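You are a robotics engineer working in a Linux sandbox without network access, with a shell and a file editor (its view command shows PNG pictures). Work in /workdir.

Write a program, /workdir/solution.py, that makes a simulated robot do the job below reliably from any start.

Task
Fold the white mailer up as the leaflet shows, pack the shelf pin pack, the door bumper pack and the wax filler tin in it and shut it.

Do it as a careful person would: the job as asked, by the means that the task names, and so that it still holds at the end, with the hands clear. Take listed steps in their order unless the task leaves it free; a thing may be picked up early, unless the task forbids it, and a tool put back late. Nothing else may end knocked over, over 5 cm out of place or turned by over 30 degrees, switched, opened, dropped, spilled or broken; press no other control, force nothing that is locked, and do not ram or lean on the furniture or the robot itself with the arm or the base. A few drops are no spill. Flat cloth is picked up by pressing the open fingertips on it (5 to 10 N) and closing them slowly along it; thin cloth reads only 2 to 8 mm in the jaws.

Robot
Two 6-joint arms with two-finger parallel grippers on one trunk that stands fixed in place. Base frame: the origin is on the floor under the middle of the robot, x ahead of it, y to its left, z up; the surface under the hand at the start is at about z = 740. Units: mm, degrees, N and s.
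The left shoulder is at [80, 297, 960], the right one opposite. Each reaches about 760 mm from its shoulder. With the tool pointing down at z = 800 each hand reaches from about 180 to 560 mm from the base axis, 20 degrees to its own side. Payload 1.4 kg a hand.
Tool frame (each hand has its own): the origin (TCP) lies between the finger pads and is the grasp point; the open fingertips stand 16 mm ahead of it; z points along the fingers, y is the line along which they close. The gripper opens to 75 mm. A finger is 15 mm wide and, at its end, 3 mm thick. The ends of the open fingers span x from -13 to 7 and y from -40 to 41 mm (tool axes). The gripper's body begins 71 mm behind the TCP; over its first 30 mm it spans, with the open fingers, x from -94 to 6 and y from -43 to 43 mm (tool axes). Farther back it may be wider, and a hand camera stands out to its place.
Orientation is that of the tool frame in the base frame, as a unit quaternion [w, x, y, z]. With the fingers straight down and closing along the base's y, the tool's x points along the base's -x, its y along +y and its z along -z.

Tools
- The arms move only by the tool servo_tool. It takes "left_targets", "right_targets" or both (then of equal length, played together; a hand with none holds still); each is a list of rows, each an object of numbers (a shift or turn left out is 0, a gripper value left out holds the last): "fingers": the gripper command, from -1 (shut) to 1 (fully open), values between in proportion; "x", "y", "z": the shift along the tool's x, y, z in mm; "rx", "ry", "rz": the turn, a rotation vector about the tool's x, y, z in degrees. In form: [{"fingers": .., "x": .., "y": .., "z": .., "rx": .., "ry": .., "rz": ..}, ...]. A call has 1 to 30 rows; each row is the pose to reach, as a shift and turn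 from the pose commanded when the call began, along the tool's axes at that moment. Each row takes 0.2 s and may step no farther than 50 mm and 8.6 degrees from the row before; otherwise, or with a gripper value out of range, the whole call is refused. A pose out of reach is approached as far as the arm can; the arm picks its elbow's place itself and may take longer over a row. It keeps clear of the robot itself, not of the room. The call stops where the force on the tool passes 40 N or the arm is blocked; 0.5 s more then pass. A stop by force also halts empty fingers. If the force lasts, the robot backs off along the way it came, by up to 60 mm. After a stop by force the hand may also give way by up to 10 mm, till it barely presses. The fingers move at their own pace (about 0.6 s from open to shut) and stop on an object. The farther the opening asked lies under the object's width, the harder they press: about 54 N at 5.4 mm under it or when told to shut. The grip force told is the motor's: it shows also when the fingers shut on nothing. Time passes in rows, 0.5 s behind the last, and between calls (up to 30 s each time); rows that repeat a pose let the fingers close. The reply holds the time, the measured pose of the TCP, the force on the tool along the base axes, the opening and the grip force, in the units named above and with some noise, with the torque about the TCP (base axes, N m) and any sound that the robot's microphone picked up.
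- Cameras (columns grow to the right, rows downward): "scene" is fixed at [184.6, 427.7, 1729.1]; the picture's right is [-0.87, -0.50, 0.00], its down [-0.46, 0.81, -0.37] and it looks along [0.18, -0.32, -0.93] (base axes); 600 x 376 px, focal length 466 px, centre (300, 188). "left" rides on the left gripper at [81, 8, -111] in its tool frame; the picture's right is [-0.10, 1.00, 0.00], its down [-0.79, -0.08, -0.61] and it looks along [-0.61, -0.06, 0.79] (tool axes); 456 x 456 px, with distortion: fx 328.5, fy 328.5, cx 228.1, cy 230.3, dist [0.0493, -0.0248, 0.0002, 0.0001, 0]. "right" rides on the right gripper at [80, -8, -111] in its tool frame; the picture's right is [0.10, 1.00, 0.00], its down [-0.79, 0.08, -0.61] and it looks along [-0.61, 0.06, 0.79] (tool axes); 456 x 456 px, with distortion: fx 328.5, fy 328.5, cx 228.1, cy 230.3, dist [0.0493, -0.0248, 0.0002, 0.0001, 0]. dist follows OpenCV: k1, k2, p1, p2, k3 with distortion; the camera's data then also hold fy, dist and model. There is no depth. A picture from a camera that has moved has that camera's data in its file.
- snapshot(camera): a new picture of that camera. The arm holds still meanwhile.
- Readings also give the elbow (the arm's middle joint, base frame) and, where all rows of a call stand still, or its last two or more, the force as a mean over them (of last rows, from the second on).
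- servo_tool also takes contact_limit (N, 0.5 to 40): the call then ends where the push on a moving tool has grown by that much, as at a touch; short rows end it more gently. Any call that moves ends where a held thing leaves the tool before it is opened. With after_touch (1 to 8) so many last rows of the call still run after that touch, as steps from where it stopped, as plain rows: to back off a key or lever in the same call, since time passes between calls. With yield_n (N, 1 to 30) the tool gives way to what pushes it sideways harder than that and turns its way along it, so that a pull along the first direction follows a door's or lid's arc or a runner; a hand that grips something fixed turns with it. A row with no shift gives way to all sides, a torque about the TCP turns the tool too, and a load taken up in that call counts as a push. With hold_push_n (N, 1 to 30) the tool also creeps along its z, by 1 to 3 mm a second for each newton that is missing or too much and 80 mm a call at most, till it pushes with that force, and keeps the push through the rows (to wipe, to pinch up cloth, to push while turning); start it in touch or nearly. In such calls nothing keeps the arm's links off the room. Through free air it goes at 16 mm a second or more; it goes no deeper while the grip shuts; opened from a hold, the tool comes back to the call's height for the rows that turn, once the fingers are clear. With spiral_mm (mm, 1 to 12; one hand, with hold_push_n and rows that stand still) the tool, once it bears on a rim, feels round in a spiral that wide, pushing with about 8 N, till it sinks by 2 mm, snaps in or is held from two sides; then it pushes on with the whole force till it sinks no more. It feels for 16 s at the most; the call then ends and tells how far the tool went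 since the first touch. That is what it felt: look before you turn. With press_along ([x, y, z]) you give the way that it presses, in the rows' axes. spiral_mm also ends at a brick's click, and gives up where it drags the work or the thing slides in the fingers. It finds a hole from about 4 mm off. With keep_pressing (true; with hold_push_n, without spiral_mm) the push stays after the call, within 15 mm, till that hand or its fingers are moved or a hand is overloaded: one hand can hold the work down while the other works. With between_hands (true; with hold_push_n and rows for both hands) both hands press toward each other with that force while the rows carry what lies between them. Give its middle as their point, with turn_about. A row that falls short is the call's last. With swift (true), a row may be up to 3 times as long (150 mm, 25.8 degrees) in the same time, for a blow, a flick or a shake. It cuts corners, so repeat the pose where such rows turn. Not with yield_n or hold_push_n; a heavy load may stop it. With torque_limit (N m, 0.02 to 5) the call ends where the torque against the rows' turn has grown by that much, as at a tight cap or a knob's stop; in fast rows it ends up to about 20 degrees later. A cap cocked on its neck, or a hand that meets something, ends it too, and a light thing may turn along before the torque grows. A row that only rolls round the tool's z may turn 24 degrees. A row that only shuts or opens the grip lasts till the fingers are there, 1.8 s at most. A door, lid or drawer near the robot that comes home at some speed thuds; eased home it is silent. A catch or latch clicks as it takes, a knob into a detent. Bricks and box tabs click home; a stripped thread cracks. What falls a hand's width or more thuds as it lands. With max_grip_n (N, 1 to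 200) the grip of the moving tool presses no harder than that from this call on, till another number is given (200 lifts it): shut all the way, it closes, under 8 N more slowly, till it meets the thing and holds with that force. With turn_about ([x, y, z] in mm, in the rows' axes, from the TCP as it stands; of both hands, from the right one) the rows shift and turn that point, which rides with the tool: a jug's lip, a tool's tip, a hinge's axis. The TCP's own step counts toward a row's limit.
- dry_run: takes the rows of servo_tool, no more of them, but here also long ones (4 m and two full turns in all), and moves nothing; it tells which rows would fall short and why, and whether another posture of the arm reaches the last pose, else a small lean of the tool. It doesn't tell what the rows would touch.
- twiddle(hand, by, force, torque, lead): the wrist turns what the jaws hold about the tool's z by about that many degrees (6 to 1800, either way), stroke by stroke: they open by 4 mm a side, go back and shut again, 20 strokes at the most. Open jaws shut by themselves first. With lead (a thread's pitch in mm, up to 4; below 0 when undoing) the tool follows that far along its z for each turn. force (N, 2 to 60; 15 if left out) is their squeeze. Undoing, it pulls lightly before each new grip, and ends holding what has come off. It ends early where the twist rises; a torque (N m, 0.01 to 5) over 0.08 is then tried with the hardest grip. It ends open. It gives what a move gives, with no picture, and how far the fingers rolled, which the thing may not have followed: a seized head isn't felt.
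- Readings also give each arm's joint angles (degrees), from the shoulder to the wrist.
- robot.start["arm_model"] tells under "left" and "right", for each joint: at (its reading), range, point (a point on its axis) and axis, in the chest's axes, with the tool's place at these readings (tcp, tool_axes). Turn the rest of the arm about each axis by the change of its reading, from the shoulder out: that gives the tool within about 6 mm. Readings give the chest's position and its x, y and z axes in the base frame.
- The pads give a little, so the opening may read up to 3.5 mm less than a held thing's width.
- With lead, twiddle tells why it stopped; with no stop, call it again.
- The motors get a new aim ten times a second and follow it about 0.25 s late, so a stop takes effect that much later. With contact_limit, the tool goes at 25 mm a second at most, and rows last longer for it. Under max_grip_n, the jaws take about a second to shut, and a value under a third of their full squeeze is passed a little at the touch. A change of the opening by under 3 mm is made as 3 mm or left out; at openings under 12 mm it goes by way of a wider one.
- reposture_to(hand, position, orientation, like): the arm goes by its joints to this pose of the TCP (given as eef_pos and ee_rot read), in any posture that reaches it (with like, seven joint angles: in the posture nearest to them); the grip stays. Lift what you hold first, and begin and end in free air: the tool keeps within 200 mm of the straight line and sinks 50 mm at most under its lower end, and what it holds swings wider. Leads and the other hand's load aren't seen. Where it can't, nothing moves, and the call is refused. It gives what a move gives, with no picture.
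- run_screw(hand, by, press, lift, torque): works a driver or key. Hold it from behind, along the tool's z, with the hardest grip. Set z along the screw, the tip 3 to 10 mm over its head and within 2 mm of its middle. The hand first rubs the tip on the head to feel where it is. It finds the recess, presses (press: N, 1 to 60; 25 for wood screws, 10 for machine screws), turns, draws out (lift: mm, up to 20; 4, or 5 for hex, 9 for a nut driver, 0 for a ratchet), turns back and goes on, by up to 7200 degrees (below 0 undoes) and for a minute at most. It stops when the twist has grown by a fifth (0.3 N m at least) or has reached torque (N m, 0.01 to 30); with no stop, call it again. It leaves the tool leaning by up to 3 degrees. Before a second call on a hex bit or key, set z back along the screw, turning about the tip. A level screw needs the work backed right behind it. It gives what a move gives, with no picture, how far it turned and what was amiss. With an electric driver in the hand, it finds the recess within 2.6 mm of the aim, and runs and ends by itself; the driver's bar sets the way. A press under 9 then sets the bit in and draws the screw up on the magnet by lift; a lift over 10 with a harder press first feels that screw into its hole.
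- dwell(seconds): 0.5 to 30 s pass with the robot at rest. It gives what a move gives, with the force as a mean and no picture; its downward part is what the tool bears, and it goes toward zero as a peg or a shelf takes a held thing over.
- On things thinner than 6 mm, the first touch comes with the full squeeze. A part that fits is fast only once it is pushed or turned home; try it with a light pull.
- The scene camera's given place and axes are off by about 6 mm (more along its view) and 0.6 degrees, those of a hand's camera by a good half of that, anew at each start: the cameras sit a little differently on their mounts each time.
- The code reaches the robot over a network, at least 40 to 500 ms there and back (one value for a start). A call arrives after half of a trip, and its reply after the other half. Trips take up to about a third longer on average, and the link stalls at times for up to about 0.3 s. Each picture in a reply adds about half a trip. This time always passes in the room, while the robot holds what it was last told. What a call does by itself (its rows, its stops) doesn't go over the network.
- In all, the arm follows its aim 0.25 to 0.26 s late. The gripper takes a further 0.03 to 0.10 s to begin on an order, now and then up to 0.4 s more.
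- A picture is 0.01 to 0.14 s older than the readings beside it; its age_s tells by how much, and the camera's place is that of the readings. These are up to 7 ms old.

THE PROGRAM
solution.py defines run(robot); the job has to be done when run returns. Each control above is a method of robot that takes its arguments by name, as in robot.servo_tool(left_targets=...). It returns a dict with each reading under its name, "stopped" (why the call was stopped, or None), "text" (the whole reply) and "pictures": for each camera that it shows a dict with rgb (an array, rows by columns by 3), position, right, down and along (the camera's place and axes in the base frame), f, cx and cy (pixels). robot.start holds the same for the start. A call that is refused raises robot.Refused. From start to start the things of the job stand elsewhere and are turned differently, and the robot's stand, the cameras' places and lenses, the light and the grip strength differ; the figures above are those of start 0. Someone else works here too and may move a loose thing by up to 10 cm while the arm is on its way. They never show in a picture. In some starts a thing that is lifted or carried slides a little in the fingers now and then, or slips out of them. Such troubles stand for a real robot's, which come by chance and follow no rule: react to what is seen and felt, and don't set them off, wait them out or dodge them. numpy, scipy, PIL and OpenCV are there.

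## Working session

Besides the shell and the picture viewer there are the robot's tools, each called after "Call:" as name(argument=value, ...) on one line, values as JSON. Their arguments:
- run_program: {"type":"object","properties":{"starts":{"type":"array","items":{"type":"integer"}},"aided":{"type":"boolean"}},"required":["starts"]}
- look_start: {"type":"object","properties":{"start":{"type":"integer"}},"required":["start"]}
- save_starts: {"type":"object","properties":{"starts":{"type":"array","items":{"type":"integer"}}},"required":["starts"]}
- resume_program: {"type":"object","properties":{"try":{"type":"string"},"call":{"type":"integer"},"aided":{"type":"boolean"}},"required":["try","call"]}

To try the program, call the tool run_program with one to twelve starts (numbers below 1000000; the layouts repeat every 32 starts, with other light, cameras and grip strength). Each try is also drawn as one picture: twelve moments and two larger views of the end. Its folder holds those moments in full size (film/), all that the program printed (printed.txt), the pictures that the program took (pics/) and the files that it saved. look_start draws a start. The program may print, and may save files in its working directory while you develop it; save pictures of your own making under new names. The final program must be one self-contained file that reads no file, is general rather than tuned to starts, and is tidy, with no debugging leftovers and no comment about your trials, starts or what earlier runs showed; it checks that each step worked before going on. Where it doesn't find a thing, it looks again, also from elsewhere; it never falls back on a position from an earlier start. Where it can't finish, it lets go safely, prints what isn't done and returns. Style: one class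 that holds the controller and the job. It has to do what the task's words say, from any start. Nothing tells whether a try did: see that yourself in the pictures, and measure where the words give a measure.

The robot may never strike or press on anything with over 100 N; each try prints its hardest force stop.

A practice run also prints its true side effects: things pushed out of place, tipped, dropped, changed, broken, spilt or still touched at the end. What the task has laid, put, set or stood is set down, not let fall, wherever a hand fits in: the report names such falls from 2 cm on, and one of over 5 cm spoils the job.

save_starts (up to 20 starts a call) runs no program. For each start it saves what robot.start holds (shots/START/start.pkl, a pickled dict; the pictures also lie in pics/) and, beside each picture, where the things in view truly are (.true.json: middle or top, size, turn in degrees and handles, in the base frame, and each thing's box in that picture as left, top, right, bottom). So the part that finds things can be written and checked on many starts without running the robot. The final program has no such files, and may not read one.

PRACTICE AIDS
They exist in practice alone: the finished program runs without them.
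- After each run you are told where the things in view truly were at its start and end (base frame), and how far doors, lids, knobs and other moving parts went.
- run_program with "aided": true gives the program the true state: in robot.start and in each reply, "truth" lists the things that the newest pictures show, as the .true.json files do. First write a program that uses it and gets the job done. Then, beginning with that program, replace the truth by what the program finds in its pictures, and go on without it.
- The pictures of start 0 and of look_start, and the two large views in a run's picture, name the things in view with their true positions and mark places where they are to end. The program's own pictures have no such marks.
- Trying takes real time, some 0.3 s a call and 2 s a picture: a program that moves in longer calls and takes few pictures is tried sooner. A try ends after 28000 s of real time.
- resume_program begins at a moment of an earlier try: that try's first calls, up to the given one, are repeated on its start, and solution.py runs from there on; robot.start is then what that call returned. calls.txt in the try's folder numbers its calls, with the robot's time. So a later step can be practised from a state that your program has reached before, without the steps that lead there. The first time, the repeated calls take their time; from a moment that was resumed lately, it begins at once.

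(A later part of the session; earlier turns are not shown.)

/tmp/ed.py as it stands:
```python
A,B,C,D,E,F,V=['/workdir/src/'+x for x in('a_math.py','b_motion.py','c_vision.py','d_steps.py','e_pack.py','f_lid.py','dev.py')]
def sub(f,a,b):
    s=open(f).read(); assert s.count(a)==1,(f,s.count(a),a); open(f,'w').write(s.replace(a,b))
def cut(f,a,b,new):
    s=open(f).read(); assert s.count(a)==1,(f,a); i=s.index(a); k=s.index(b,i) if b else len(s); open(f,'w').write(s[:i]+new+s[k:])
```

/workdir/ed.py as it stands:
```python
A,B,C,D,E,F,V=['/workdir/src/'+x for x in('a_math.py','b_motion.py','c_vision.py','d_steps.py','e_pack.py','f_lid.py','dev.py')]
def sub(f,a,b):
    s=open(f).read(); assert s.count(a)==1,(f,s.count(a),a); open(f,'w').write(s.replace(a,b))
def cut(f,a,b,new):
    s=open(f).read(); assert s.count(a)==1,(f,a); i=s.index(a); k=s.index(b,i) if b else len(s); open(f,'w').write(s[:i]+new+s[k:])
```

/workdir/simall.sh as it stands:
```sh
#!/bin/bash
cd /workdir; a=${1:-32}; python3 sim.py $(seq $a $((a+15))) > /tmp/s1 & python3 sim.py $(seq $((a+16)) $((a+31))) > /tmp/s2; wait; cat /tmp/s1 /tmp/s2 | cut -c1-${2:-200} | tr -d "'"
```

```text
truly, at the end (base frame, mm): blue square tile middle [385.0, -400.0, 745.0], turned -90.0 degrees; spin cap middle [370.0, -495.0, 755.0], turned 0.0 degrees; spin cap middle [370.0, -561.0, 755.0], turned 0.0 degrees; yellow square tile middle [463.0, -400.0, 745.0], turned -90.0 degrees; black liner middle [500.0, -330.0, 747.0], turned 0.0 degrees; white mailer left wall top middle [384.0, 128.0, 807.0], turned to 77.0 degrees (shut 90.0, open 0.0); black liner middle [500.0, -285.0, 747.0], turned 0.0 degrees; yellow square tile middle [541.0, -400.0, 745.0], turned -90.0 degrees; white mailer left inner wall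 middle [384.0, 124.0, 776.0], turned to 102.2 degrees (shut 90.0, open 0.0); white mailer right wall top middle [375.0, -52.0, 807.0], turned to 82.7 degrees (shut 90.0, open 0.0); white mailer right front ear middle [340.0, -50.0, 773.0], turned to 89.5 degrees (shut 90.0, open 0.0); white mailer right outer wall middle [374.0, -55.0, 774.0], turned to 89.6 degrees (shut 90.0, open 0.0); white mailer front wall middle [317.0, 41.0, 774.0], turned to 89.3 degrees (shut 90.0, open 0.0); white mailer tuck flap middle [320.0, 41.0, 773.0], turned to 88.4 degrees (shut 90.0, open 0.0); setting board middle [555.0, -595.0, 766.0], turned -90.0 degrees; white mailer lid middle [380.0, 38.0, 804.0], turned to 91.2 degrees (shut 90.0, open 0.0)
truly, parts that move: white mailer left back ear turns from 90 (shut) to 0 (open) degrees: 0 at the start, 0 to 153.5 on the way, 89.6 at the end; white mailer left inner wall turns from 90 (shut) to 0 (open) degrees: 0 at the start, 0 to 137.8 on the way, 102.2 at the end; white mailer left wall top turns from 90 (shut) to 0 (open) degrees: 0 at the start, -0.5 to 80.6 on the way, 77 at the end; white mailer left lid wing turns from 90 (shut) to 0 (open) degrees: 0 at the start, 0 to 149.4 on the way, 89.1 at the end; white mailer left outer wall turns from 90 (shut) to 0 (open) degrees: 0 at the start, -0.3 to 90.5 on the way, 89.7 at the end; white mailer back wall turns from 90 (shut) to 0 (open) degrees: -0 at the start, -0.4 to 91.4 on the way, 91 at the end; white mailer left front ear turns from 90 (shut) to 0 (open) degrees: -0 at the start, -35.2 to 153.5 on the way, 89.6 at the end; white mailer lid turns from 90 (shut) to 0 (open) degrees: -0 at the start, -5.5 to 91.3 on the way, 91.2 at the end

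start 74: the program ran to its end; ended at 1072 s after 648 calls; force stops 0; side effects: none; picture: runs/053_start74/film.png
truly, at the start (base frame, mm): white mailer middle [398.0, 58.0, 741.0], turned -95.0 degrees; shelf pin pack middle [619.0, -182.0, 749.0], turned 78.0 degrees; white mailer inside top [402.0, 58.0, 743.0], turned -95.0 degrees; door bumper pack middle [500.0, -169.0, 748.0], turned 114.0 degrees; wax filler tin middle [375.0, -257.0, 749.0], turned -29.0 degrees; white mailer front wall middle [305.0, 67.0, 741.0], turned to 0.0 degrees (shut 90.0, open 0.0); white mailer right front ear middle [295.0, -50.0, 741.0], turned to -0.0 degrees (shut 90.0, open 0.0); white mailer left front ear middle [317.0, 184.0, 741.0], turned to -0.0 degrees (shut 90.0, open 0.0); white mailer right inner wall middle [380.0, -138.0, 741.0], turned to 0.0 degrees (shut 90.0, open 0.0); white mailer right outer wall middle [387.0, -67.0, 741.0], turned to 0.0 degrees (shut 90.0, open 0.0); white mailer right wall top middle [384.0, -103.0, 741.0], turned to 0.0 degrees (shut 90.0, open 0.0); white mailer left outer wall middle [410.0, 184.0, 741.0], turned to 0.0 degrees (shut 90.0, open 0.0); white mailer left wall top middle [413.0, 219.0, 741.0], turned to 0.0 degrees (shut 90.0, open 0.0); white mailer back wall middle [492.0, 50.0, 741.0], turned to -0.0 degrees (shut 90.0, open 0.0); black liner middle [500.0, -335.0, 747.0], turned 0.0 degrees; white mailer right back ear middle [480.0, -67.0, 741.0], turned to 0.0 degrees (shut 90.0, open 0.0)
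truly, at the end (base frame, mm): blue square tile middle [385.0, -450.0, 745.0], turned -90.0 degrees; spin cap middle [370.0, -545.0, 755.0], turned 0.0 degrees; yellow square tile middle [463.0, -450.0, 745.0], turned -90.0 degrees; spin cap middle [370.0, -611.0, 755.0], turned 0.0 degrees; black liner middle [500.0, -380.0, 747.0], turned 0.0 degrees; black liner middle [500.0, -335.0, 747.0], turned 0.0 degrees; white mailer left wall top middle [381.0, 127.0, 807.0], turned to 82.2 degrees (shut 90.0, open 0.0); white mailer left outer wall middle [381.0, 130.0, 774.0], turned to 89.6 degrees (shut 90.0, open 0.0); yellow square tile middle [541.0, -450.0, 745.0], turned -90.0 degrees; white mailer left lid wing middle [381.0, 119.0, 780.0], turned to 89.1 degrees (shut 90.0, open 0.0); white mailer right wall top middle [369.0, -53.0, 807.0], turned to 78.6 degrees (shut 90.0, open 0.0); white mailer right front ear middle [334.0, -51.0, 773.0], turned to 89.6 degrees (shut 90.0, open 0.0); white mailer right outer wall middle [368.0, -56.0, 774.0], turned to 89.7 degrees (shut 90.0, open 0.0); white mailer front wall middle [313.0, 41.0, 774.0], turned to 89.4 degrees (shut 90.0, open 0.0); white mailer tuck flap middle [316.0, 41.0, 773.0], turned to 88.1 degrees (shut 90.0, open 0.0); white mailer lid middle [375.0, 37.0, 804.0], turned to 91.5 degrees (shut 90.0, open 0.0)
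truly, parts that move: white mailer front wall turns from 90 (shut) to 0 (open) degrees: 0 at the start, 0 to 150.7 on the way, 89.4 at the end; white mailer right front ear turns from 90 (shut) to 0 (open) degrees: -0 at the start, -37.5 to 154.3 on the way, 89.6 at the end; white mailer left front ear turns from 90 (shut) to 0 (open) degrees: -0 at the start, -37.5 to 153.5 on the way, 89.5 at the end; white mailer right inner wall turns from 90 (shut) to 0 (open) degrees: 0 at the start, 0 to 136.5 on the way, 100.7 at the end; white mailer right outer wall turns from 90 (shut) to 0 (open) degrees: 0 at the start, -3.7 to 90.4 on the way, 89.7 at the end; white mailer right wall top turns from 90 (shut) to 0 (open) degrees: 0 at the start, -0.3 to 81.1 on the way, 78.6 at the end; white mailer left outer wall turns from 90 (shut) to 0 (open) degrees: 0 at the start, -1.3 to 90.4 on the way, 89.6 at the end; white mailer left wall top turns from 90 (shut) to 0 (open) degrees: 0 at the start, -0.4 to 84.7 on the way, 82.2 at the end

start 77: the program ran to its end; ended at 876 s after 429 calls; force stops 1, the hardest at 40 N; side effects: wj mailer right side is still touched; wj mailer left side is still touched; wj mailer left inner is still touched; picture: runs/053_start77/film.png
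truly, at the start (base frame, mm): white mailer middle [445.0, 102.0, 741.0], turned -90.0 degrees; shelf pin pack middle [454.0, -191.0, 749.0], turned 59.0 degrees; white mailer inside top [449.0, 102.0, 743.0], turned -90.0 degrees; door bumper pack middle [672.0, -137.0, 748.0], turned 171.0 degrees; wax filler tin middle [756.0, -98.0, 749.0], turned 145.0 degrees; white mailer front wall middle [352.0, 102.0, 741.0], turned to 0.0 degrees (shut 90.0, open 0.0); spin cap middle [420.0, -561.0, 755.0], turned 0.0 degrees; spin cap middle [420.0, -495.0, 755.0], turned 0.0 degrees; white mailer right front ear middle [353.0, -16.0, 741.0], turned to -0.0 degrees (shut 90.0, open 0.0); white mailer left front ear middle [352.0, 219.0, 741.0], turned to -0.0 degrees (shut 90.0, open 0.0); blue square tile middle [435.0, -400.0, 745.0], turned -90.0 degrees; white mailer right outer wall middle [446.0, -24.0, 741.0], turned to 0.0 degrees (shut 90.0, open 0.0); white mailer left outer wall middle [445.0, 228.0, 741.0], turned to 0.0 degrees (shut 90.0, open 0.0); white mailer right wall top middle [446.0, -60.0, 741.0], turned to 0.0 degrees (shut 90.0, open 0.0); white mailer left wall top middle [445.0, 264.0, 741.0], turned to 0.0 degrees (shut 90.0, open 0.0); white mailer back wall middle [539.0, 102.0, 741.0], turned to -0.0 degrees (shut 90.0, open 0.0)
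truly, at the end (base frame, mm): white mailer middle [415.0, 192.0, 741.0], turned -91.0 degrees; shelf pin pack middle [454.0, -191.0, 749.0], turned 59.0 degrees; white mailer inside top [419.0, 192.0, 743.0], turned -91.0 degrees; door bumper pack middle [672.0, -137.0, 748.0], turned 171.0 degrees; wax filler tin middle [756.0, -98.0, 749.0], turned 145.0 degrees; white mailer left back ear middle [451.0, 282.0, 774.0], turned to 89.5 degrees (shut 90.0, open 0.0); white mailer right outer wall middle [413.0, 66.0, 741.0], turned to -0.0 degrees (shut 90.0, open 0.0); white mailer left wall top middle [416.0, 283.0, 807.0], turned to 79.4 degrees (shut 90.0, open 0.0); white mailer left inner wall middle [416.0, 279.0, 776.0], turned to 100.9 degrees (shut 90.0, open 0.0); white mailer right wall top middle [412.0, 31.0, 742.0], turned to 0.3 degrees (shut 90.0, open 0.0); white mailer left outer wall middle [416.0, 286.0, 774.0], turned to 89.7 degrees (shut 90.0, open 0.0); white mailer right front ear middle [379.0, 102.0, 773.0], turned to 88.4 degrees (shut 90.0, open 0.0); white mailer right inner wall middle [412.0, -1.0, 756.0], turned to 26.6 degrees (shut 90.0, open 0.0); white mailer left front ear middle [382.0, 283.0, 773.0], turned to 89.6 degrees (shut 90.0, open 0.0); white mailer right back ear middle [448.0, 100.0, 774.0], turned to 86.4 degrees (shut 90.0, open 0.0); white mailer left lid wing middle [484.0, 298.0, 867.0], turned to 0.8 degrees (shut 90.0, open 0.0)
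truly, parts that move: white mailer front wall turns from 90 (shut) to 0 (open) degrees: 0 at the start, -1.3 to 149.9 on the way, 89.1 at the end; white mailer right front ear turns from 90 (shut) to 0 (open) degrees: -0 at the start, -34.2 to 153.9 on the way, 88.4 at the end; white mailer left front ear turns from 90 (shut) to 0 (open) degrees: -0 at the start, -34.2 to 153.6 on the way, 89.6 at the end; white mailer right outer wall turns from 90 (shut) to 0 (open) degrees: 0 at the start, -3.5 to 1.5 on the way, -0 at the end; white mailer left outer wall turns from 90 (shut) to 0 (open) degrees: 0 at the start, -2.1 to 90.4 on the way, 89.7 at the end; white mailer right wall top turns from 90 (shut) to 0 (open) degrees: 0 at the start, -0.3 to 1.8 on the way, 0.3 at the end; white mailer left wall top turns from 90 (shut) to 0 (open) degrees: 0 at the start, -0.3 to 80.6 on the way, 79.4 at the end; white mailer back wall turns from 90 (shut) to 0 (open) degrees: -0 at the start, -0.3 to 91.6 on the way, 87.5 at the end

start 84: the program ran to its end; ended at 733 s after 440 calls; force stops 1, the hardest at 40 N; side effects: wj mailer right side is still touched; wj mailer left side is still touched; wj mailer left inner is still touched; picture: runs/053_start84/film.png
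truly, at the start (base frame, mm): white mailer middle [349.0, 124.0, 741.0], turned -113.0 degrees; shelf pin pack middle [578.0, -256.0, 749.0], turned -59.0 degrees; white mailer inside top [353.0, 123.0, 743.0], turned -113.0 degrees; door bumper pack middle [556.0, -160.0, 748.0], turned -69.0 degrees; wax filler tin middle [365.0, -166.0, 749.0], turned 169.0 degrees; white mailer right outer wall middle [300.0, 9.0, 741.0], turned to 0.0 degrees (shut 90.0, open 0.0); white mailer front wall middle [263.0, 161.0, 741.0], turned to 0.0 degrees (shut 90.0, open 0.0); white mailer right front ear middle [218.0, 53.0, 741.0], turned to -0.0 degrees (shut 90.0, open 0.0); white mailer back wall middle [436.0, 87.0, 741.0], turned to -0.0 degrees (shut 90.0, open 0.0); white mailer right wall top middle [285.0, -24.0, 741.0], turned to 0.0 degrees (shut 90.0, open 0.0); white mailer right back ear middle [388.0, -20.0, 741.0], turned to 0.0 degrees (shut 90.0, open 0.0); spin cap middle [270.0, -495.0, 755.0], turned 0.0 degrees; white mailer right inner wall middle [272.0, -57.0, 741.0], turned to 0.0 degrees (shut 90.0, open 0.0); spin cap middle [270.0, -561.0, 755.0], turned 0.0 degrees; white mailer left outer wall middle [399.0, 240.0, 741.0], turned to 0.0 degrees (shut 90.0, open 0.0); blue square tile middle [285.0, -400.0, 745.0], turned -90.0 degrees
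truly, at the end (base frame, mm): white mailer middle [419.0, 192.0, 741.0], turned -91.0 degrees; shelf pin pack middle [578.0, -256.0, 749.0], turned -59.0 degrees; wax filler tin middle [365.0, -166.0, 749.0], turned 169.0 degrees; white mailer left back ear middle [457.0, 281.0, 774.0], turned to 89.5 degrees (shut 90.0, open 0.0); white mailer left wall top middle [421.0, 282.0, 807.0], turned to 79.7 degrees (shut 90.0, open 0.0); white mailer left inner wall middle [421.0, 279.0, 776.0], turned to 100.6 degrees (shut 90.0, open 0.0); white mailer left outer wall middle [421.0, 285.0, 774.0], turned to 89.7 degrees (shut 90.0, open 0.0); white mailer right outer wall middle [416.0, 66.0, 741.0], turned to -0.0 degrees (shut 90.0, open 0.0); white mailer right wall top middle [415.0, 30.0, 741.0], turned to 0.2 degrees (shut 90.0, open 0.0); white mailer right front ear middle [382.0, 101.0, 773.0], turned to 86.8 degrees (shut 90.0, open 0.0); white mailer right inner wall middle [415.0, -2.0, 756.0], turned to 26.7 degrees (shut 90.0, open 0.0); white mailer left front ear middle [387.0, 283.0, 773.0], turned to 89.6 degrees (shut 90.0, open 0.0); white mailer right back ear middle [453.0, 99.0, 774.0], turned to 84.8 degrees (shut 90.0, open 0.0); white mailer left lid wing middle [491.0, 297.0, 867.0], turned to 0.4 degrees (shut 90.0, open 0.0); white mailer back wall middle [482.0, 190.0, 774.0], turned to 87.0 degrees (shut 90.0, open 0.0); white mailer lid middle [489.0, 190.0, 866.0], turned to -1.4 degrees (shut 90.0, open 0.0)
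truly, parts that move: white mailer right outer wall turns from 90 (shut) to 0 (open) degrees: 0 at the start, -2.2 to 0.6 on the way, -0 at the end; white mailer front wall turns from 90 (shut) to 0 (open) degrees: 0 at the start, 0 to 151.2 on the way, 89.1 at the end; white mailer right front ear turns from 90 (shut) to 0 (open) degrees: -0 at the start, -38.3 to 153.9 on the way, 86.8 at the end; white mailer back wall turns from 90 (shut) to 0 (open) degrees: -0 at the start, -0.4 to 91 on the way, 87 at the end; white mailer right wall top turns from 90 (shut) to 0 (open) degrees: 0 at the start, -0.5 to 1.1 on the way, 0.2 at the end; white mailer right back ear turns from 90 (shut) to 0 (open) degrees: 0 at the start, 0 to 154.8 on the way, 84.8 at the end; white mailer right inner wall turns from 90 (shut) to 0 (open) degrees: 0 at the start, 0 to 53.8 on the way, 26.7 at the end; white mailer left outer wall turns from 90 (shut) to 0 (open) degrees: 0 at the start, -0.1 to 90.5 on the way, 89.7 at the end

start 85: the program ran to its end; ended at 507 s after 294 calls; force stops 3, the hardest at 40 N; side effects: wj mailer on the floor; picture: runs/053_start85/film.png
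truly, at the start (base frame, mm): white mailer middle [446.0, 241.0, 741.0], turned -79.0 degrees; shelf pin pack middle [372.0, -35.0, 749.0], turned -64.0 degrees; white mailer inside top [450.0, 241.0, 743.0], turned -79.0 degrees; door bumper pack middle [633.0, 1.0, 748.0], turned 4.0 degrees; wax filler tin middle [584.0, -85.0, 749.0], turned -7.0 degrees; white mailer front wall middle [354.0, 222.0, 741.0], turned to 0.0 degrees (shut 90.0, open 0.0); white mailer left front ear middle [331.0, 337.0, 741.0], turned to -0.0 degrees (shut 90.0, open 0.0); white mailer right front ear middle [378.0, 107.0, 741.0], turned to -0.0 degrees (shut 90.0, open 0.0); white mailer left outer wall middle [421.0, 364.0, 741.0], turned to 0.0 degrees (shut 90.0, open 0.0); white mailer right outer wall middle [471.0, 117.0, 741.0], turned to 0.0 degrees (shut 90.0, open 0.0); blue square tile middle [385.0, -250.0, 745.0], turned -90.0 degrees; black liner middle [500.0, -135.0, 747.0], turned 0.0 degrees; white mailer left wall top middle [413.0, 399.0, 741.0], turned to 0.0 degrees (shut 90.0, open 0.0); black liner middle [500.0, -180.0, 747.0], turned 0.0 degrees; white mailer right wall top middle [478.0, 82.0, 741.0], turned to 0.0 degrees (shut 90.0, open 0.0); white mailer back wall middle [538.0, 259.0, 741.0], turned to -0.0 degrees (shut 90.0, open 0.0)
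truly, at the end (base frame, mm): 
truly, parts that move: white mailer front wall turns from 90 (shut) to 0 (open) degrees: 0 at the start, 0 to 0.1 on the way, 0.1 at the end; white mailer left front ear turns from 90 (shut) to 0 (open) degrees: -0 at the start, -0 to 0.2 on the way, 0.2 at the end; white mailer right front ear turns from 90 (shut) to 0 (open) degrees: -0 at the start, -0 to -0 on the way, -0 at the end; white mailer left outer wall turns from 90 (shut) to 0 (open) degrees: 0 at the start, 0 to 0 on the way, 0 at the end; white mailer right outer wall turns from 90 (shut) to 0 (open) degrees: 0 at the start, 0 to 0 on the way, 0 at the end; white mailer left wall top turns from 90 (shut) to 0 (open) degrees: 0 at the start, 0 to 0 on the way, -0 at the end; white mailer right wall top turns from 90 (shut) to 0 (open) degrees: 0 at the start, 0 to 0 on the way, 0 at the end; white mailer back wall turns from 90 (shut) to 0 (open) degrees: -0 at the start, -0 to -0 on the way, 0 at the end

start 88: the program ran to its end; ended at 855 s after 480 calls; force stops 1, the hardest at 40 N; side effects: wj mailer right side is still touched; wj mailer left side is still touched; wj mailer left inner is still touched; picture: runs/053_start88/film.png
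truly, at the start (base frame, mm): white mailer middle [401.0, 188.0, 741.0], turned -149.0 degrees; shelf pin pack middle [498.0, -143.0, 749.0], turned -86.0 degrees; white mailer inside top [403.0, 185.0, 743.0], turned -149.0 degrees; door bumper pack middle [499.0, -223.0, 748.0], turned 107.0 degrees; wax filler tin middle [347.0, -154.0, 749.0], turned -146.0 degrees; white mailer right outer wall middle [293.0, 123.0, 741.0], turned to -0.0 degrees (shut 90.0, open 0.0); spin cap middle [320.0, -495.0, 755.0], turned 0.0 degrees; white mailer right wall top middle [262.0, 105.0, 741.0], turned to -0.0 degrees (shut 90.0, open 0.0); white mailer right front ear middle [253.0, 207.0, 741.0], turned to -0.0 degrees (shut 90.0, open 0.0); white mailer right inner wall middle [232.0, 87.0, 741.0], turned to -0.0 degrees (shut 90.0, open 0.0); blue square tile middle [335.0, -400.0, 745.0], turned -90.0 degrees; white mailer right back ear middle [348.0, 48.0, 741.0], turned to 0.0 degrees (shut 90.0, open 0.0); spin cap middle [320.0, -561.0, 755.0], turned 0.0 degrees; white mailer front wall middle [353.0, 269.0, 741.0], turned to 0.0 degrees (shut 90.0, open 0.0); white mailer back wall middle [450.0, 108.0, 741.0], turned to -0.0 degrees (shut 90.0, open 0.0); yellow square tile middle [413.0, -400.0, 745.0], turned -90.0 degrees
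truly, at the end (base frame, mm): white mailer middle [421.0, 184.0, 741.0], turned -92.0 degrees; door bumper pack middle [499.0, -223.0, 748.0], turned 107.0 degrees; white mailer left back ear middle [459.0, 273.0, 774.0], turned to 89.7 degrees (shut 90.0, open 0.0); white mailer left inner wall middle [424.0, 270.0, 776.0], turned to 102.3 degrees (shut 90.0, open 0.0); white mailer left outer wall middle [424.0, 277.0, 774.0], turned to 90.2 degrees (shut 90.0, open 0.0); white mailer left wall top middle [424.0, 273.0, 807.0], turned to 78.0 degrees (shut 90.0, open 0.0); white mailer right outer wall middle [417.0, 58.0, 741.0], turned to -0.0 degrees (shut 90.0, open 0.0); white mailer right wall top middle [415.0, 22.0, 741.0], turned to 0.2 degrees (shut 90.0, open 0.0); white mailer right front ear middle [384.0, 94.0, 773.0], turned to 86.8 degrees (shut 90.0, open 0.0); white mailer left front ear middle [390.0, 275.0, 773.0], turned to 89.7 degrees (shut 90.0, open 0.0); white mailer right inner wall middle [414.0, -10.0, 756.0], turned to 27.0 degrees (shut 90.0, open 0.0); white mailer right back ear middle [453.0, 90.0, 774.0], turned to 84.2 degrees (shut 90.0, open 0.0); white mailer left lid wing middle [493.0, 288.0, 867.0], turned to 0.7 degrees (shut 90.0, open 0.0); white mailer back wall middle [484.0, 182.0, 774.0], turned to 87.5 degrees (shut 90.0, open 0.0); white mailer front wall middle [359.0, 186.0, 774.0], turned to 89.7 degrees (shut 90.0, open 0.0); white mailer lid middle [489.0, 181.0, 866.0], turned to -1.5 degrees (shut 90.0, open 0.0)
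truly, parts that move: white mailer right outer wall turns from 90 (shut) to 0 (open) degrees: -0 at the start, -2.2 to 0.6 on the way, -0 at the end; white mailer right wall top turns from 90 (shut) to 0 (open) degrees: -0 at the start, -0.4 to 0.7 on the way, 0.2 at the end; white mailer right front ear turns from 90 (shut) to 0 (open) degrees: -0 at the start, -40.1 to 153.4 on the way, 86.8 at the end; white mailer right inner wall turns from 90 (shut) to 0 (open) degrees: -0 at the start, -0 to 54.1 on the way, 27 at the end; white mailer right back ear turns from 90 (shut) to 0 (open) degrees: 0 at the start, 0 to 154.5 on the way, 84.2 at the end; white mailer front wall turns from 90 (shut) to 0 (open) degrees: 0 at the start, 0 to 151.3 on the way, 89.7 at the end; white mailer back wall turns from 90 (shut) to 0 (open) degrees: -0 at the start, -0.4 to 91.7 on the way, 87.5 at the end; white mailer left front ear turns from 90 (shut) to 0 (open) degrees: -0 at the start, -40.1 to 154.4 on the way, 89.7 at the end

start 93: the program ran to its end; ended at 1164 s after 776 calls; force stops 1, the hardest at 40 N; side effects: none; picture: runs/053_start93/film.png
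truly, at the start (base frame, mm): white mailer middle [462.0, 302.0, 741.0], turned -123.0 degrees; shelf pin pack middle [681.0, -37.0, 749.0], turned -171.0 degrees; white mailer inside top [465.0, 300.0, 743.0], turned -123.0 degrees; door bumper pack middle [489.0, 47.0, 748.0], turned 53.0 degrees; wax filler tin middle [456.0, -56.0, 749.0], turned 19.0 degrees; white mailer right front ear middle [320.0, 253.0, 741.0], turned to -0.0 degrees (shut 90.0, open 0.0); white mailer front wall middle [383.0, 353.0, 741.0], turned to 0.0 degrees (shut 90.0, open 0.0); spin cap middle [370.0, -411.0, 755.0], turned 0.0 degrees; spin cap middle [370.0, -345.0, 755.0], turned 0.0 degrees; white mailer right outer wall middle [393.0, 196.0, 741.0], turned to 0.0 degrees (shut 90.0, open 0.0); white mailer right wall top middle [374.0, 166.0, 741.0], turned to 0.0 degrees (shut 90.0, open 0.0); white mailer right inner wall middle [355.0, 136.0, 741.0], turned to 0.0 degrees (shut 90.0, open 0.0); white mailer left front ear middle [448.0, 451.0, 741.0], turned to -0.0 degrees (shut 90.0, open 0.0); white mailer right back ear middle [476.0, 153.0, 741.0], turned to 0.0 degrees (shut 90.0, open 0.0); white mailer back wall middle [541.0, 251.0, 741.0], turned to -0.0 degrees (shut 90.0, open 0.0); blue square tile middle [385.0, -250.0, 745.0], turned -90.0 degrees
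truly, at the end (base frame, mm): white mailer middle [372.0, 126.0, 741.0], turned -88.0 degrees; shelf pin pack middle [535.0, -85.0, 749.0], turned -171.0 degrees; white mailer inside top [376.0, 127.0, 743.0], turned -88.0 degrees; door bumper pack middle [366.0, -82.0, 748.0], turned 125.0 degrees; wax filler tin middle [447.0, -71.0, 749.0], turned 18.0 degrees; blue square tile middle [385.0, -250.0, 745.0], turned -90.0 degrees; black liner middle [500.0, -135.0, 747.0], turned 0.0 degrees; black liner middle [500.0, -180.0, 747.0], turned 0.0 degrees; yellow square tile middle [463.0, -250.0, 745.0], turned -90.0 degrees; white mailer right lid wing middle [441.0, 22.0, 867.0], turned to -1.4 degrees (shut 90.0, open 0.0); white mailer right wall top middle [375.0, 36.0, 807.0], turned to 80.0 degrees (shut 90.0, open 0.0); white mailer right outer wall middle [376.0, 33.0, 774.0], turned to 89.6 degrees (shut 90.0, open 0.0); white mailer right inner wall middle [375.0, 40.0, 776.0], turned to 99.2 degrees (shut 90.0, open 0.0); yellow square tile middle [541.0, -250.0, 745.0], turned -90.0 degrees; white mailer left lid wing middle [433.0, 235.0, 867.0], turned to -0.5 degrees (shut 90.0, open 0.0); white mailer left wall top middle [369.0, 217.0, 807.0], turned to 79.9 degrees (shut 90.0, open 0.0)
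truly, parts that move: white mailer right front ear turns from 90 (shut) to 0 (open) degrees: -0 at the start, -36.6 to 155.1 on the way, 89.6 at the end; white mailer front wall turns from 90 (shut) to 0 (open) degrees: 0 at the start, 0 to 150.5 on the way, 89.2 at the end; white mailer right outer wall turns from 90 (shut) to 0 (open) degrees: 0 at the start, -6.7 to 90.5 on the way, 89.6 at the end; white mailer right wall top turns from 90 (shut) to 0 (open) degrees: 0 at the start, -0.4 to 80.2 on the way, 80 at the end; white mailer right inner wall turns from 90 (shut) to 0 (open) degrees: 0 at the start, 0 to 138.6 on the way, 99.2 at the end; white mailer left front ear turns from 90 (shut) to 0 (open) degrees: -0 at the start, -36.6 to 153.8 on the way, 89.6 at the end; white mailer right back ear turns from 90 (shut) to 0 (open) degrees: 0 at the start, 0 to 154.3 on the way, 89.6 at the end; white mailer back wall turns from 90 (shut) to 0 (open) degrees: -0 at the start, -0.3 to 89.5 on the way, 89.2 at the end
```

```bash
cd /workdir
python3 sumlog.py 053 | cut -c1-170 | grep -v '^$' | awk '/^#/{n=0} {n++; if(n<=7) print}'
```

```text
#64 -> left_side [352] t=600 
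  fetch 2 0 drag 2 carry 1 front 2/2/8/8/29/30/51/90; rfe -18/93; lfe -20/-20/-20/93; ri 24/28; li 26; rbe 24/25/50/93; lbe 24/24/50/92; L:|.j....*.
    left_side  [420] TROUBLE stopped in row 1 (right hand): the force on the tool passed its limit at 40 N (the readings are from after the @ fingers:521 let_go:106
    left_side [447] sight shel NONE 
    left_side [447] sight door [298. -64. -46.] e[ 59. -224. 4.] FIX
    left_side [447] sight wax NONE 
    left_side [450] sight shel NONE 
#65 -> calibrate [0] t=0 
  fetch 0 0 drag 0 carry 0 
    calibrate  [25] TROUBLE right hand out of reach, approached as far as the arm can: row 8 (row 8: the arm would meet the other arm; sho @ travel:571 survey:843 c
    calibrate  [59] TROUBLE right hand out of reach, approached as far as the arm can: row 8 (row 8: the arm would meet the other arm; sho @ travel:571 survey:843 c
    calibrate  [93] TROUBLE right hand out of reach, approached as far as the arm can: row 8 (row 8: the arm would meet the other arm; sho @ travel:571 survey:843 c
#66 -> left_side [295] t=510 
  fetch 0 0 drag 2 carry 1 front 8/8/29/30/51/89; rfe -17/92; lfe -20/-20/-17/92; ri 24/27; li 26; rbe 24/24/49/93; lbe 24/24/52/92; L:|.j...*.
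    left_side  [362] TROUBLE stopped in row 1 (right hand): the force on the tool passed its limit at 40 N (the readings are from after the @ fingers:521 let_go:106
    left_side  [390] TROUBLE right hand out of reach, approached as far as the arm can: row 11 (row 11: the arm would meet the other arm; s @ travel:571 approach:79
    left_side  [421] TROUBLE the left hand has not got hold of the card @ take:1058 raise_back:1185 step_left_side:1367
#68 -> end [639] t=1020 
  fetch 2 1 drag 2 carry 1 front 6/6/27/27/51/90; rfe -18/93; lfe -20/-20/-20/92; ri 24/28; li 27; rbe 24/24/50/93; lbe 24/24/50/92; rw 89; lw 88; tuck 0/46; lid 98; L:|.
    clear [58] sight door [635. -28. -87.] e[ 37. 22. -89.] FIX
    right_side [415] look roll_side 0.70 ro=34(+0~2)? ri=29(+0~6)? rbe=80(-6~2)FIX B(382,119,-89,0) ro:33 rt:1 ri:28 front:88 rbe:86
    pack [508] sight door NONE 
    lid [637] look step_lid 0.75 e[480.5 235.5 4. ] FIXBOX lid=98(+7~2)FIX lt=80(+3~0) B(373,42,-94,0)
    shel [-46 9 12] -179 t0 door [27 -18 11] 89 t0 wax [24 33 12] -137 t0
#71 -> left_side [304] t=500 
  fetch 0 0 drag 2 carry 1 front 0/-0/16/16/42/89; rfe -16/93; lfe -20/-20/-16/92; ri 24/27; li 27; rbe 24/24/49/92; lbe 23/24/49/92; L:|.jjj......|.jj......|.jj...*.
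    calibrate [37] sight wax NONE 
    left_side  [414] TROUBLE stopped in row 1 (right hand): the force on the tool passed its limit at 40 N (the readings are from after the @ fingers:521 let_go:106
    left_side [433] look recover 0.83 e[ 2.6 -0.4 -0.5] ri=29(+3~2) rfe=90(+2~2) rbe=91(+6~20)FIX 
    left_side [438] sight door [ 588. -90. -136.] e[ 9. -1. -26.] FIX
    left_side [438] sight wax NONE 
#72 -> end [595] t=1097 
  fetch 0 0 drag 2 carry 1 front 24/24/48/89; rfe -16/93; lfe -20/-20/-20/92; ri 24/27; li 28; rbe 24/25/50/92; lbe 22/22/50/92; rw 90; lw 89; tuck 0/46; lid 88; L:|.jjj.
    pack [410] sight door [ 355. -131. -51.] e[ 183. -265. -25.] FIX
    pack [410] sight wax NONE 
    wings [519] look fold_wing 0.62 e[ 4.6 2.3 -0.9] back=86(-3~2) lid=4(+5~2)FIX ri=100(+3~0) rw=90(+0~2) tuck:-1 rw:90
    shel [-41 6 12] 179 t0 door [22 -17 11] 90 t0 wax [35 32 12] -21 t0
#74 -> end [648] t=1072 
  fetch 0 0 drag 2 carry 1 front 24/24/48/90; rfe -18/93; lfe -20/-20/-20/92; ri 27; li 28; rbe 5/5/28/28/52/93; lbe 24/24/50/91; rw 89; lw 88; tuck 0/44; lid 90/95; L:|.
    pack [477] sight wax NONE 
    lid [646] look step_lid LOST e[-4.1 -3.9 1.1] lid=90(-2~5) 
    shel [-38 4 12] -180 t0 door [30 -15 11] -90 t0 wax [37 35 12] 50 t0
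#77 -> left_side [303] t=641 
  fetch 0 0 drag 2 carry 1 front 2/3/25/25/50/89; rfe -20/93; lfe -20/-20/-20/93; ri 24/27; li 28; rbe 25/25/51/93; lbe 24/25/51/92; L:|.j*.
    left_side [332] look step_left_side 0.74 back=97(+6~2)FIX B(369,190,-87,0) back:92
    left_side  [367] TROUBLE stopped in row 1 (right hand): the force on the tool passed its limit at 40 N (the readings are from after the @ fingers:521 let_go:106
    left_side  [395] TROUBLE right hand out of reach, approached as far as the arm can: row 12 (row 12: the arm would meet the other arm; s @ travel:571 approach:79
    left_side  [426] TROUBLE the left hand has not got hold of the card @ take:1058 raise_back:1185 step_left_side:1367
#84 -> left_side [300] t=536 
  fetch 0 0 drag 2 carry 1 front 8/9/30/30/52/89; rfe -17/93; lfe -20/-20/-18/92; ri 24/27; li 27; rbe 23/24/50/93; lbe 23/24/50/92; L:|.j...*.
    calibrate [35] sight door [ 556. -161. -69.] e[-194. -232. 71.] FIX
    left_side  [366] TROUBLE stopped in row 1 (right hand): the force on the tool passed its limit at 40 N (the readings are from after the @ fingers:521 let_go:106
    left_side [393] sight shel NONE 
    left_side [393] sight door [ 556. -161. -69.] e[-194. -238. 71.] FIX
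    left_side [396] sight shel NONE 
#85 -> turn [114] t=196 
  fetch 6 0 drag 9 carry 0 
    clear  [61] TROUBLE stopped in row 10 (right hand): the force on the tool passed its limit at 40 N (the readings are from after th @ fetch:1506 step_clear:1
    clear [75] sight door [ 546. -31. -168.] e[ -4. -218. -90.] FIX
    clear [77] sight door [550. -23. 13.] e[ 12. 30. -57.] FIX
    turn [129] look drag 0.97 e[-34.4 -65.4 58.1] FIXBOX 
    turn [133] look drag 0.97 e[-34.2 -65.9 58.1] FIXBOX 
#88 -> left_side [349] t=642 
  fetch 0 0 drag 4 carry 1 front 22/23/47/90; rfe -19/93; lfe -20/-20/-19/93; ri 28; li -1/-0/-1/-0/26; rbe 24/24/51/93; lbe 24/25/51/92; L:|.j..*.
    calibrate [33] sight shel NONE 
    calibrate [33] sight door [ 498. -221. 107.] e[ -87. -173. 81.] FIX
    calibrate [36] sight shel NONE 
    calibrate [39] sight shel NONE 
    left_side  [415] TROUBLE stopped in row 1 (right hand): the force on the tool passed its limit at 40 N (the readings are from after the @ fingers:521 let_go:106
#93 -> pack [537] t=853 
  fetch 6 0 drag 3 carry 2 front 23/24/48/89; rfe -17/94; lfe -20/-20/-20/92; ri 9/9/32; li 26; rbe 22/22/49/93; lbe 5/5/27/28/82; L:|.jjj......|.jjj.....|.j....*.; R:|.j
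    carry [204] look step_carry 0.93 front=89(+0~2) rfe=-6(+11~2)FIX lfe=-20(-3~8) B(386,209,-89,0) front:89
    left_side [419] look step_left_side LOST e[13.1 0.3 -5. ] FIXBOX lbe=83(-4~2) B(347,222,-79,0) back:89
    pack [545] sight shel NONE 
    pack [553] sight shel NONE 
    pack [561] sight shel NONE 
```

```bash
cd /workdir && for s in 66 71; do awk '/== left_side/{p=1} p{print} /then r/{if(p)exit}' runs/053_start$s/log.txt | sed -n '/held/,$p' | grep -v 'left the tool' | cut -c1-130; done; awk '/== right_side/{p=1} /== pack/{exit} p{print}' runs/053_start72/log.txt | cut -c1-130
```

```text
[330] held r [91 37 32] e[1 0 -2] F[2 -1 11] g2.0/54 B(412,180,-90,0) back:87
[334] look lift_side 0.78 e[ 0.  -2.  -0.2] li=26(+0~2) 
[336] gripped l [-191 -2 20] e[4 -2 -2] F[-1 0 1] g2.2/32 lt:2 li:30
[337] lifted (104, 24) l [-97 -4 105] e[-6 -4 -3] F[-2 -2 -2] g2.2/32 B(410,179,-89,1) lo:80 li:24
[343] look roll_side 0.71 e[ 2.4 -2.4 -0.8] lo=42(+0~2)? li=26(-1~6)  B(413,181,-90,0) lo:43 li:28 rbe:90
[346] rolled l [-81 35 37] e[0 11 9] F[0 -1 4] g28.4/1 lo:90 lt:10 li:137
[348] shut l [-90 36 32] e[0 12 14] F[0 -4 10] g8.0/53 lt:57 li:123
[353] 12 l [-86 40 23] e[4 3 3] F[0 -2 14] g15.2/1 B(415,181,-91,0) lfe:90 lt:51 li:120
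[355] jaws l [-87 41 22] e[3 4 3] F[0 0 12] g10.2/2 lt:57
[356] 18 l [-87 39 21] e[3 2 1] F[0 -3 17] g10.0/1 lt:60
[357] 23 l [-87 39 19] e[3 2 -1] F[0 -2 22] g9.8/0 lt:64 li:114
[358] 27 l [-86 38 17] e[4 1 -3] F[1 -2 22] g9.8/0 lt:73 li:107
  [359] !!  click, click
[359] 30 l [-87 36 14] e[3 -1 -6] F[0 -3 23] g9.8/0 lt:81 li:100
  [362] !! stopped in row 1 (right hand): the force on the tool passed its limit  
  [362] TROUBLE stopped in row 1 (right hand): the force on the tool passed its limit at 40 N (the readings are from after the @ f
[365] then l [-90 45 24] e[0 0 0] F[0 0 0] g8.8/29 B(418,181,-91,1) rfe:88 rbe:85
[365] then r [99 22 7] e[0 0 0] F[3 -1 0] g26.0/0
[343] held r [89 29 23] e[0 -9 -10] F[-4 1 12] g2.0/58 B(414,234,-90,0) back:87 rbe:89
[347] look lift_side 0.77 e[ 0.8  2.  -1.1] li=27(+0~2) 
[349] gripped l [-192 -2 19] e[3 -2 -2] F[-2 1 0] g2.4/30 lt:2 li:31
[350] lifted (104, 24) l [-96 -3 106] e[-5 -3 -2] F[-1 -2 -3] g2.4/30 B(412,233,-89,1) li:26 lo:77 back:88 rbe:91
[356] look roll_side 0.69 lo=40(-0~2) li=27(-1~6)  B(414,234,-90,0) li:28 lo:41 back:87 rbe:90
[359] rolled l [-81 30 32] e[0 6 5] F[1 1 3] g28.2/0 lt:10 li:138 lo:90 lfe:90
[362] shut l [-89 20 13] e[1 -4 -5] F[2 1 2] g8.2/45 lt:58 li:122
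[367] 12 l [-87 18 13] e[2 -1 -2] F[-1 1 3] g15.3/1 B(416,234,-91,0) lt:52 li:120
[368] jaws l [-88 17 12] e[1 -2 -3] F[0 1 2] g8.5/22 lt:59
[370] jaws l [-87 17 12] e[2 -3 -3] F[-1 2 4] g10.5/1
[372] jaws l [-89 16 11] e[0 -4 -3] F[0 1 4] g8.8/8
[374] 18 l [-86 15 10] e[3 -4 -4] F[1 2 10] g15.0/0 li:114
[375] 23 l [-86 14 9] e[3 -5 -6] F[0 2 12] g15.0/0 lt:61
[376] 27 l [-87 13 8] e[2 -7 -7] F[1 2 14] g15.0/0 li:112
[377] 30 l [-86 12 6] e[3 -8 -8] F[1 2 17] g15.0/0 lt:64 li:110
[378] 33 l [-87 10 5] e[2 -10 -10] F[1 1 17] g15.0/0
[379] 36 l [-85 10 3] e[4 -10 -11] F[0 1 22] g15.0/0 lt:71 li:103
[382] shut l [-89 16 10] e[0 -4 -4] F[1 1 4] g8.5/46 lt:69 li:111 back:86
[387] 12 l [-85 14 10] e[4 -3 -3] F[0 1 4] g14.6/0 lt:62
[388] jaws l [-88 13 10] e[1 -4 -3] F[0 1 4] g8.5/44 B(414,233,-90,0) lt:66 li:114
[390] jaws l [-88 12 9] e[1 -4 -4] F[-1 1 6] g9.2/3
[391] 18 l [-89 11 8] e[0 -5 -5] F[1 0 8] g9.2/2 li:113
[392] 23 l [-87 10 7] e[2 -6 -6] F[-1 3 9] g9.2/3 lt:68
[393] 27 l [-89 9 5] e[0 -7 -7] F[0 2 13] g9.2/3 lt:70 li:110
[394] 30 l [-88 8 5] e[1 -8 -8] F[0 2 15] g9.2/3
[395] 33 l [-87 6 3] e[2 -10 -10] F[1 2 17] g9.2/3 lt:74 li:107
[396] 36 l [-88 6 2] e[1 -10 -11] F[2 1 18] g9.2/3 lt:78 li:102
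[399] shut l [-88 12 8] e[1 -5 -5] F[0 4 2] g8.5/45 back:84
[404] 12 l [-88 9 7] e[0 -3 -4] F[-1 0 5] g14.6/0 lt:72 li:107
[405] jaws l [-88 8 7] e[0 -4 -4] F[0 0 5] g11.6/0 lbe:90 lt:74 li:105 front:89
[407] jaws l [-88 8 7] e[0 -4 -4] F[-1 0 5] g9.5/3
[408] 18 l [-87 7 6] e[1 -5 -5] F[0 1 7] g9.5/3
[409] 23 l [-87 7 5] e[1 -5 -7] F[0 2 10] g9.5/3 lt:76
[410] 27 l [-88 5 3] e[-1 -7 -8] F[0 2 10] g9.5/3 lt:79 li:101
  [411] !!  click, click
[411] 30 l [-87 4 2] e[1 -8 -9] F[0 3 14] g9.5/3
  [414] !! stopped in row 1 (right hand): the force on the tool passed its limit  
  [414] TROUBLE stopped in row 1 (right hand): the force on the tool passed its limit at 40 N (the readings are from after the @ f
[417] then l [-87 9 8] e[0 0 0] F[0 0 0] g8.8/34 back:85 rbe:85 rfe:88
[417] then r [101 22 6] e[0 0 0] F[-1 0 1] g25.8/0
== right_side [368] t=694
[372] look lift_side 0.79 ri=29(+2~2)  rbe:85 rfe:88
[374] gripped r [193 -1 20] e[-2 -1 -2] F[1 -1 1] g2.3/32 rt:3 ri:30
[375] lifted (89, 24) r [116 -1 105] e[16 -1 -4] F[8 -4 -1] g2.3/32 rbe:87 ro:68 rt:1 ri:23
[383] look roll_side 0.62 ro=42(+0~6)? ri=29(+1~6)  B(388,130,-89,0) lid:-3 ro:36 ri:28
[385] rolled r [80 30 35] e[-1 6 7] F[-1 1 2] g31.6/1 rbe:90 ro:89 rfe:90 rt:11 ri:135
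  [386] !! stopped in row 7 (right hand): the held thing left the tool; the comma 
  [387] !! stopped in row 1 (right hand): the held thing left the tool; the comma 
[389] shut r [90 30 26] e[0 6 9] F[0 -1 8] g8.2/46 rt:57 ri:122
[394] 12 r [89 33 20] e[-2 2 3] F[0 -2 13] g15.3/1 rt:54 ri:118
[395] jaws r [91 33 20] e[1 2 2] F[1 -3 13] g9.4/1 rt:63
[396] 18 r [92 33 18] e[2 2 1] F[1 -4 20] g9.4/1 rt:71 ri:109
  [397] !!  click, click
[397] 23 r [93 33 16] e[2 2 -1] F[1 -5 23] g9.6/2 back:89 rt:84 ri:96
```

```bash
cd /workdir && grep -h "^Trouble" runs/053_start65/log.txt | cut -c1-400; grep -A2 TROUBLE runs/053_start65/log.txt | head -3 | cut -c1-250;  grep -h "other arm" runs/053_start66/log.txt | cut -c100-300; sed -n '/== clear/,$p' runs/053_start85/log.txt | grep -v 'dragged [lr]' | cut -c1-150 | head -75
```

```text
Trouble('right hand out of reach, approached as far as the arm can: row 8 (row 8: the arm would meet the other arm; short by 13.0 mm and 1.0 degrees)')
  [25] TROUBLE right hand out of reach, approached as far as the arm can: row 8 (row 8: the arm would meet the other arm; sho @ travel:571 survey:843 calibrate:880 calibrate:1785 step_calibrate:1297
[28] then l [-310 34 203] e[-3 1 3] F[0 0 1] g75.0/0
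[28] then r [-135 -174 151] e[0 0 0] F[6 -3 0] g75.0/0
would meet the other arm; s @ travel:571 approach:790 hold_down:1051 step_left_side:1366
== clear [37] t=60
[37] fetch shelf pin pack to (np.float64(378.5711364746094), np.float64(-80.0)) by [(206, 24)] 
[39] sight shel [371. -38. 118.] e[-2.  1.  2.]
[44] gripped r [254 -126 1] e[2 -1 -4] F[-1 1 2] g44.0/15
[51] down r [297 -129 2] e[2 -2 -3] F[0 0 0] g44.0/15
[56] sight shel [380. -80. 124.] e[2. 1. 1.]
[56] fetch door bumper pack to (np.float64(468.5711364746094), np.float64(-70.0)) by [] 
[58] sight door [635.   1.   4.] e[1. 4. 0.]
  [61] !! stopped in row 10 (right hand): the force on the tool passed its limit 
  [61] TROUBLE stopped in row 10 (right hand): the force on the tool passed its limit at 40 N (the readings are from after th @ fetch:1506 step_clear:
[64] then l [-189 -147 198] e[0 0 0] F[0 0 0] g75.0/0
[64] then r [289 19 2] e[0 0 0] F[0 0 0] g0.0/0
[71] look recover 1.00 
[73] look recover 0.99 
[75] sight shel [380. -79. 124.] e[2. 2. 1.]
[75] sight door [ 546.  -31. -168.] e[  -4. -218.  -90.] FIX
[75] sight wax  [585. -86.   0.] e[-0.  3.  0.]
[75] fetch door bumper pack to (np.float64(478.5711364746094), np.float64(-80.0)) by [] 
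[77] sight door [550. -23.  13.] e[ 12.  30. -57.] FIX
[80] drawn r [326 -65 -1] e[6 -26 -18] F[-2 4 2] g0.0/25
[85] sight door [524. -29.  18.] e[-0.  1.  1.]
[85] fetch door bumper pack to (np.float64(478.5711364746094), np.float64(-80.0)) by [] 
[87] sight door [523. -28.  18.] e[-1.  2.  1.]
[90] drawn r [331 -63 -1] e[9 -25 -18] F[-3 4 3] g0.0/0
[95] sight door [516. -39.  18.] e[1. 1. 1.]
[95] fetch door bumper pack to (np.float64(478.5711364746094), np.float64(-80.0)) by [(-72, 30)] 
[97] sight door [515. -40.  18.] e[-0.  0.  1.]
[102] gripped r [278 9 2] e[-3 -2 -3] F[0 -1 1] g40.9/16
[109] down r [316 -28 6] e[0 -1 1] F[0 0 1] g40.9/15
[114] sight door [475. -82. 118.] e[-1.  1.  0.]
== turn [114] t=196
[118] look drag 0.97 
[121] dragged 1/11/11 [435.5 211.  -56.5] l [-63 178 -1] e[-3 -7 -3] F[6 4 7] g0.0/0
[122] dragged 4/11/11 [424.6 184.9 -34.4] l [-67 176 -1] e[-7 -9 -3] F[6 2 7] g0.0/0
[123] dragged 7/11/11 [413.6 158.7 -12.4] l [-75 177 -4] e[-15 -8 -6] F[5 2 3] g0.2/2
[124] dragged 10/11/11 [410. 150.  -5.] l [-74 179 -4] e[-14 -6 -6] F[5 2 2] g0.2/1
[129] look drag 0.97 e[-34.4 -65.4  58.1] FIXBOX 
[133] look drag 0.97 e[-34.2 -65.9  58.1] FIXBOX 
[136] dragged 1/11/11 [435.9 210.6 -56.8] l [-63 177 -1] e[-3 -8 -3] F[5 2 7] g0.0/0
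[137] dragged 4/11/11 [424.8 184.6 -34.6] l [-72 177 -2] e[-12 -8 -4] F[3 1 6] g0.0/0
[138] dragged 7/11/11 [413.7 158.7 -12.4] l [-82 172 -1] e[-22 -13 -3] F[2 1 4] g0.2/1
[139] dragged 10/11/11 [410. 150.  -5.] l [-74 177 -2] e[-14 -8 -4] F[4 2 5] g0.2/2
[144] look drag 0.95 e[  -5.4 -121.8   96.7] FIXBOX 
[148] look drag LOST 
[151] dragged 1/11/11 [435.9 210.6 -56.8] l [-53 176 -3] e[7 -9 -5] F[6 3 6] g0.0/0
[152] dragged 4/11/11 [424.8 184.6 -34.6] l [-57 173 -4] e[3 -12 -6] F[7 2 5] g0.0/0
[153] dragged 7/11/11 [413.7 158.7 -12.4] l [-68 175 -4] e[-8 -10 -6] F[5 2 3] g0.0/0 B(491,76,37,0)
[154] dragged 10/11/11 [410. 150.  -5.] l [-64 178 -4] e[-4 -7 -6] F[4 3 3] g0.2/1 B(494,74,43,0)
[159] look drag 0.99 e[0.2 2.1 0.3] 
[163] look drag 0.92 
[166] dragged 1/16/16 [495.3 146.2  43.3] l [1 118 -1] e[1 23 -3] F[-1 -3 3] g0.0/0
[167] dragged 4/16/16 [495.3 220.8  43.3] l [-1 115 -1] e[-1 20 -3] F[0 -1 3] g0.0/0
[168] dragged 7/16/16 [495.3 295.3  43.3] l [2 109 -1] e[2 14 -3] F[-2 0 4] g0.0/0
[169] dragged 10/16/16 [474.  345.   37.5] l [-1 113 0] e[-1 18 -2] F[2 -1 1] g0.0/0
[170] dragged 13/16/16 [410. 345.  20.] l [-29 106 -1] e[-29 11 -3] F[3 0 2] g0.0/0
[175] look drag 0.90 e[-76.8 243.  -14.3] FIXBOX 
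[179] look drag 0.96 e[-76.1 241.9 -14.2] FIXBOX 
[182] dragged 1/15/15 [495.  143.2  43. ] l [53 110 -3] e[-7 15 -5] F[-3 -3 5] g0.0/0
[183] dragged 4/15/15 [495.  216.8  43. ] l [55 114 -3] e[-5 19 -5] F[-2 1 2] g0.0/0
[184] dragged 7/15/15 [495.  290.5  43. ] l [53 100 -4] e[-7 5 -6] F[-5 -3 8] g0.0/1
[185] dragged 10/15/15 [452.5 315.   31.5] l [50 103 -3] e[-10 8 -5] F[2 -3 4] g0.0/0
[186] dragged 13/15/15 [410. 315.  20.] l [49 95 -4] e[-11 0 -6] F[6 -2 4] g0.0/0
  [188] !!  thud
[191] look drag LOST e[-85.  245.5 -23. ] FIXBOX 
[195] look drag LOST 
[198] dragged 1/15/15 [495.  143.2  43. ] l [51 114 -3] e[-9 19 -5] F[-4 -4 5] g0.0/0
[199] dragged 4/15/15 [495.  216.8  43. ] l [52 114 -4] e[-8 19 -6] F[-4 0 4] g0.0/1
  [200] !! stopped in row 10 (left hand): the force on the tool passed its limit  
[205] look drag LOST e[  0.  147.3   0. ] FIXBOX 
[209] look drag LOST 
[212] dragged 1/15/15 [495.  143.2  43. ] l [52 108 -4] e[-8 13 -6] F[-3 -5 6] g0.0/0
[213] dragged 4/15/15 [495.  216.8  43. ] l [51 112 -3] e[-9 17 -5] F[-5 -2 7] g0.2/1
  [214] !! stopped in row 10 (left hand): the force on the tool passed its limit  
[219] look drag LOST e[  0.  147.3   0. ] FIXBOX 
[223] look drag LOST 
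```

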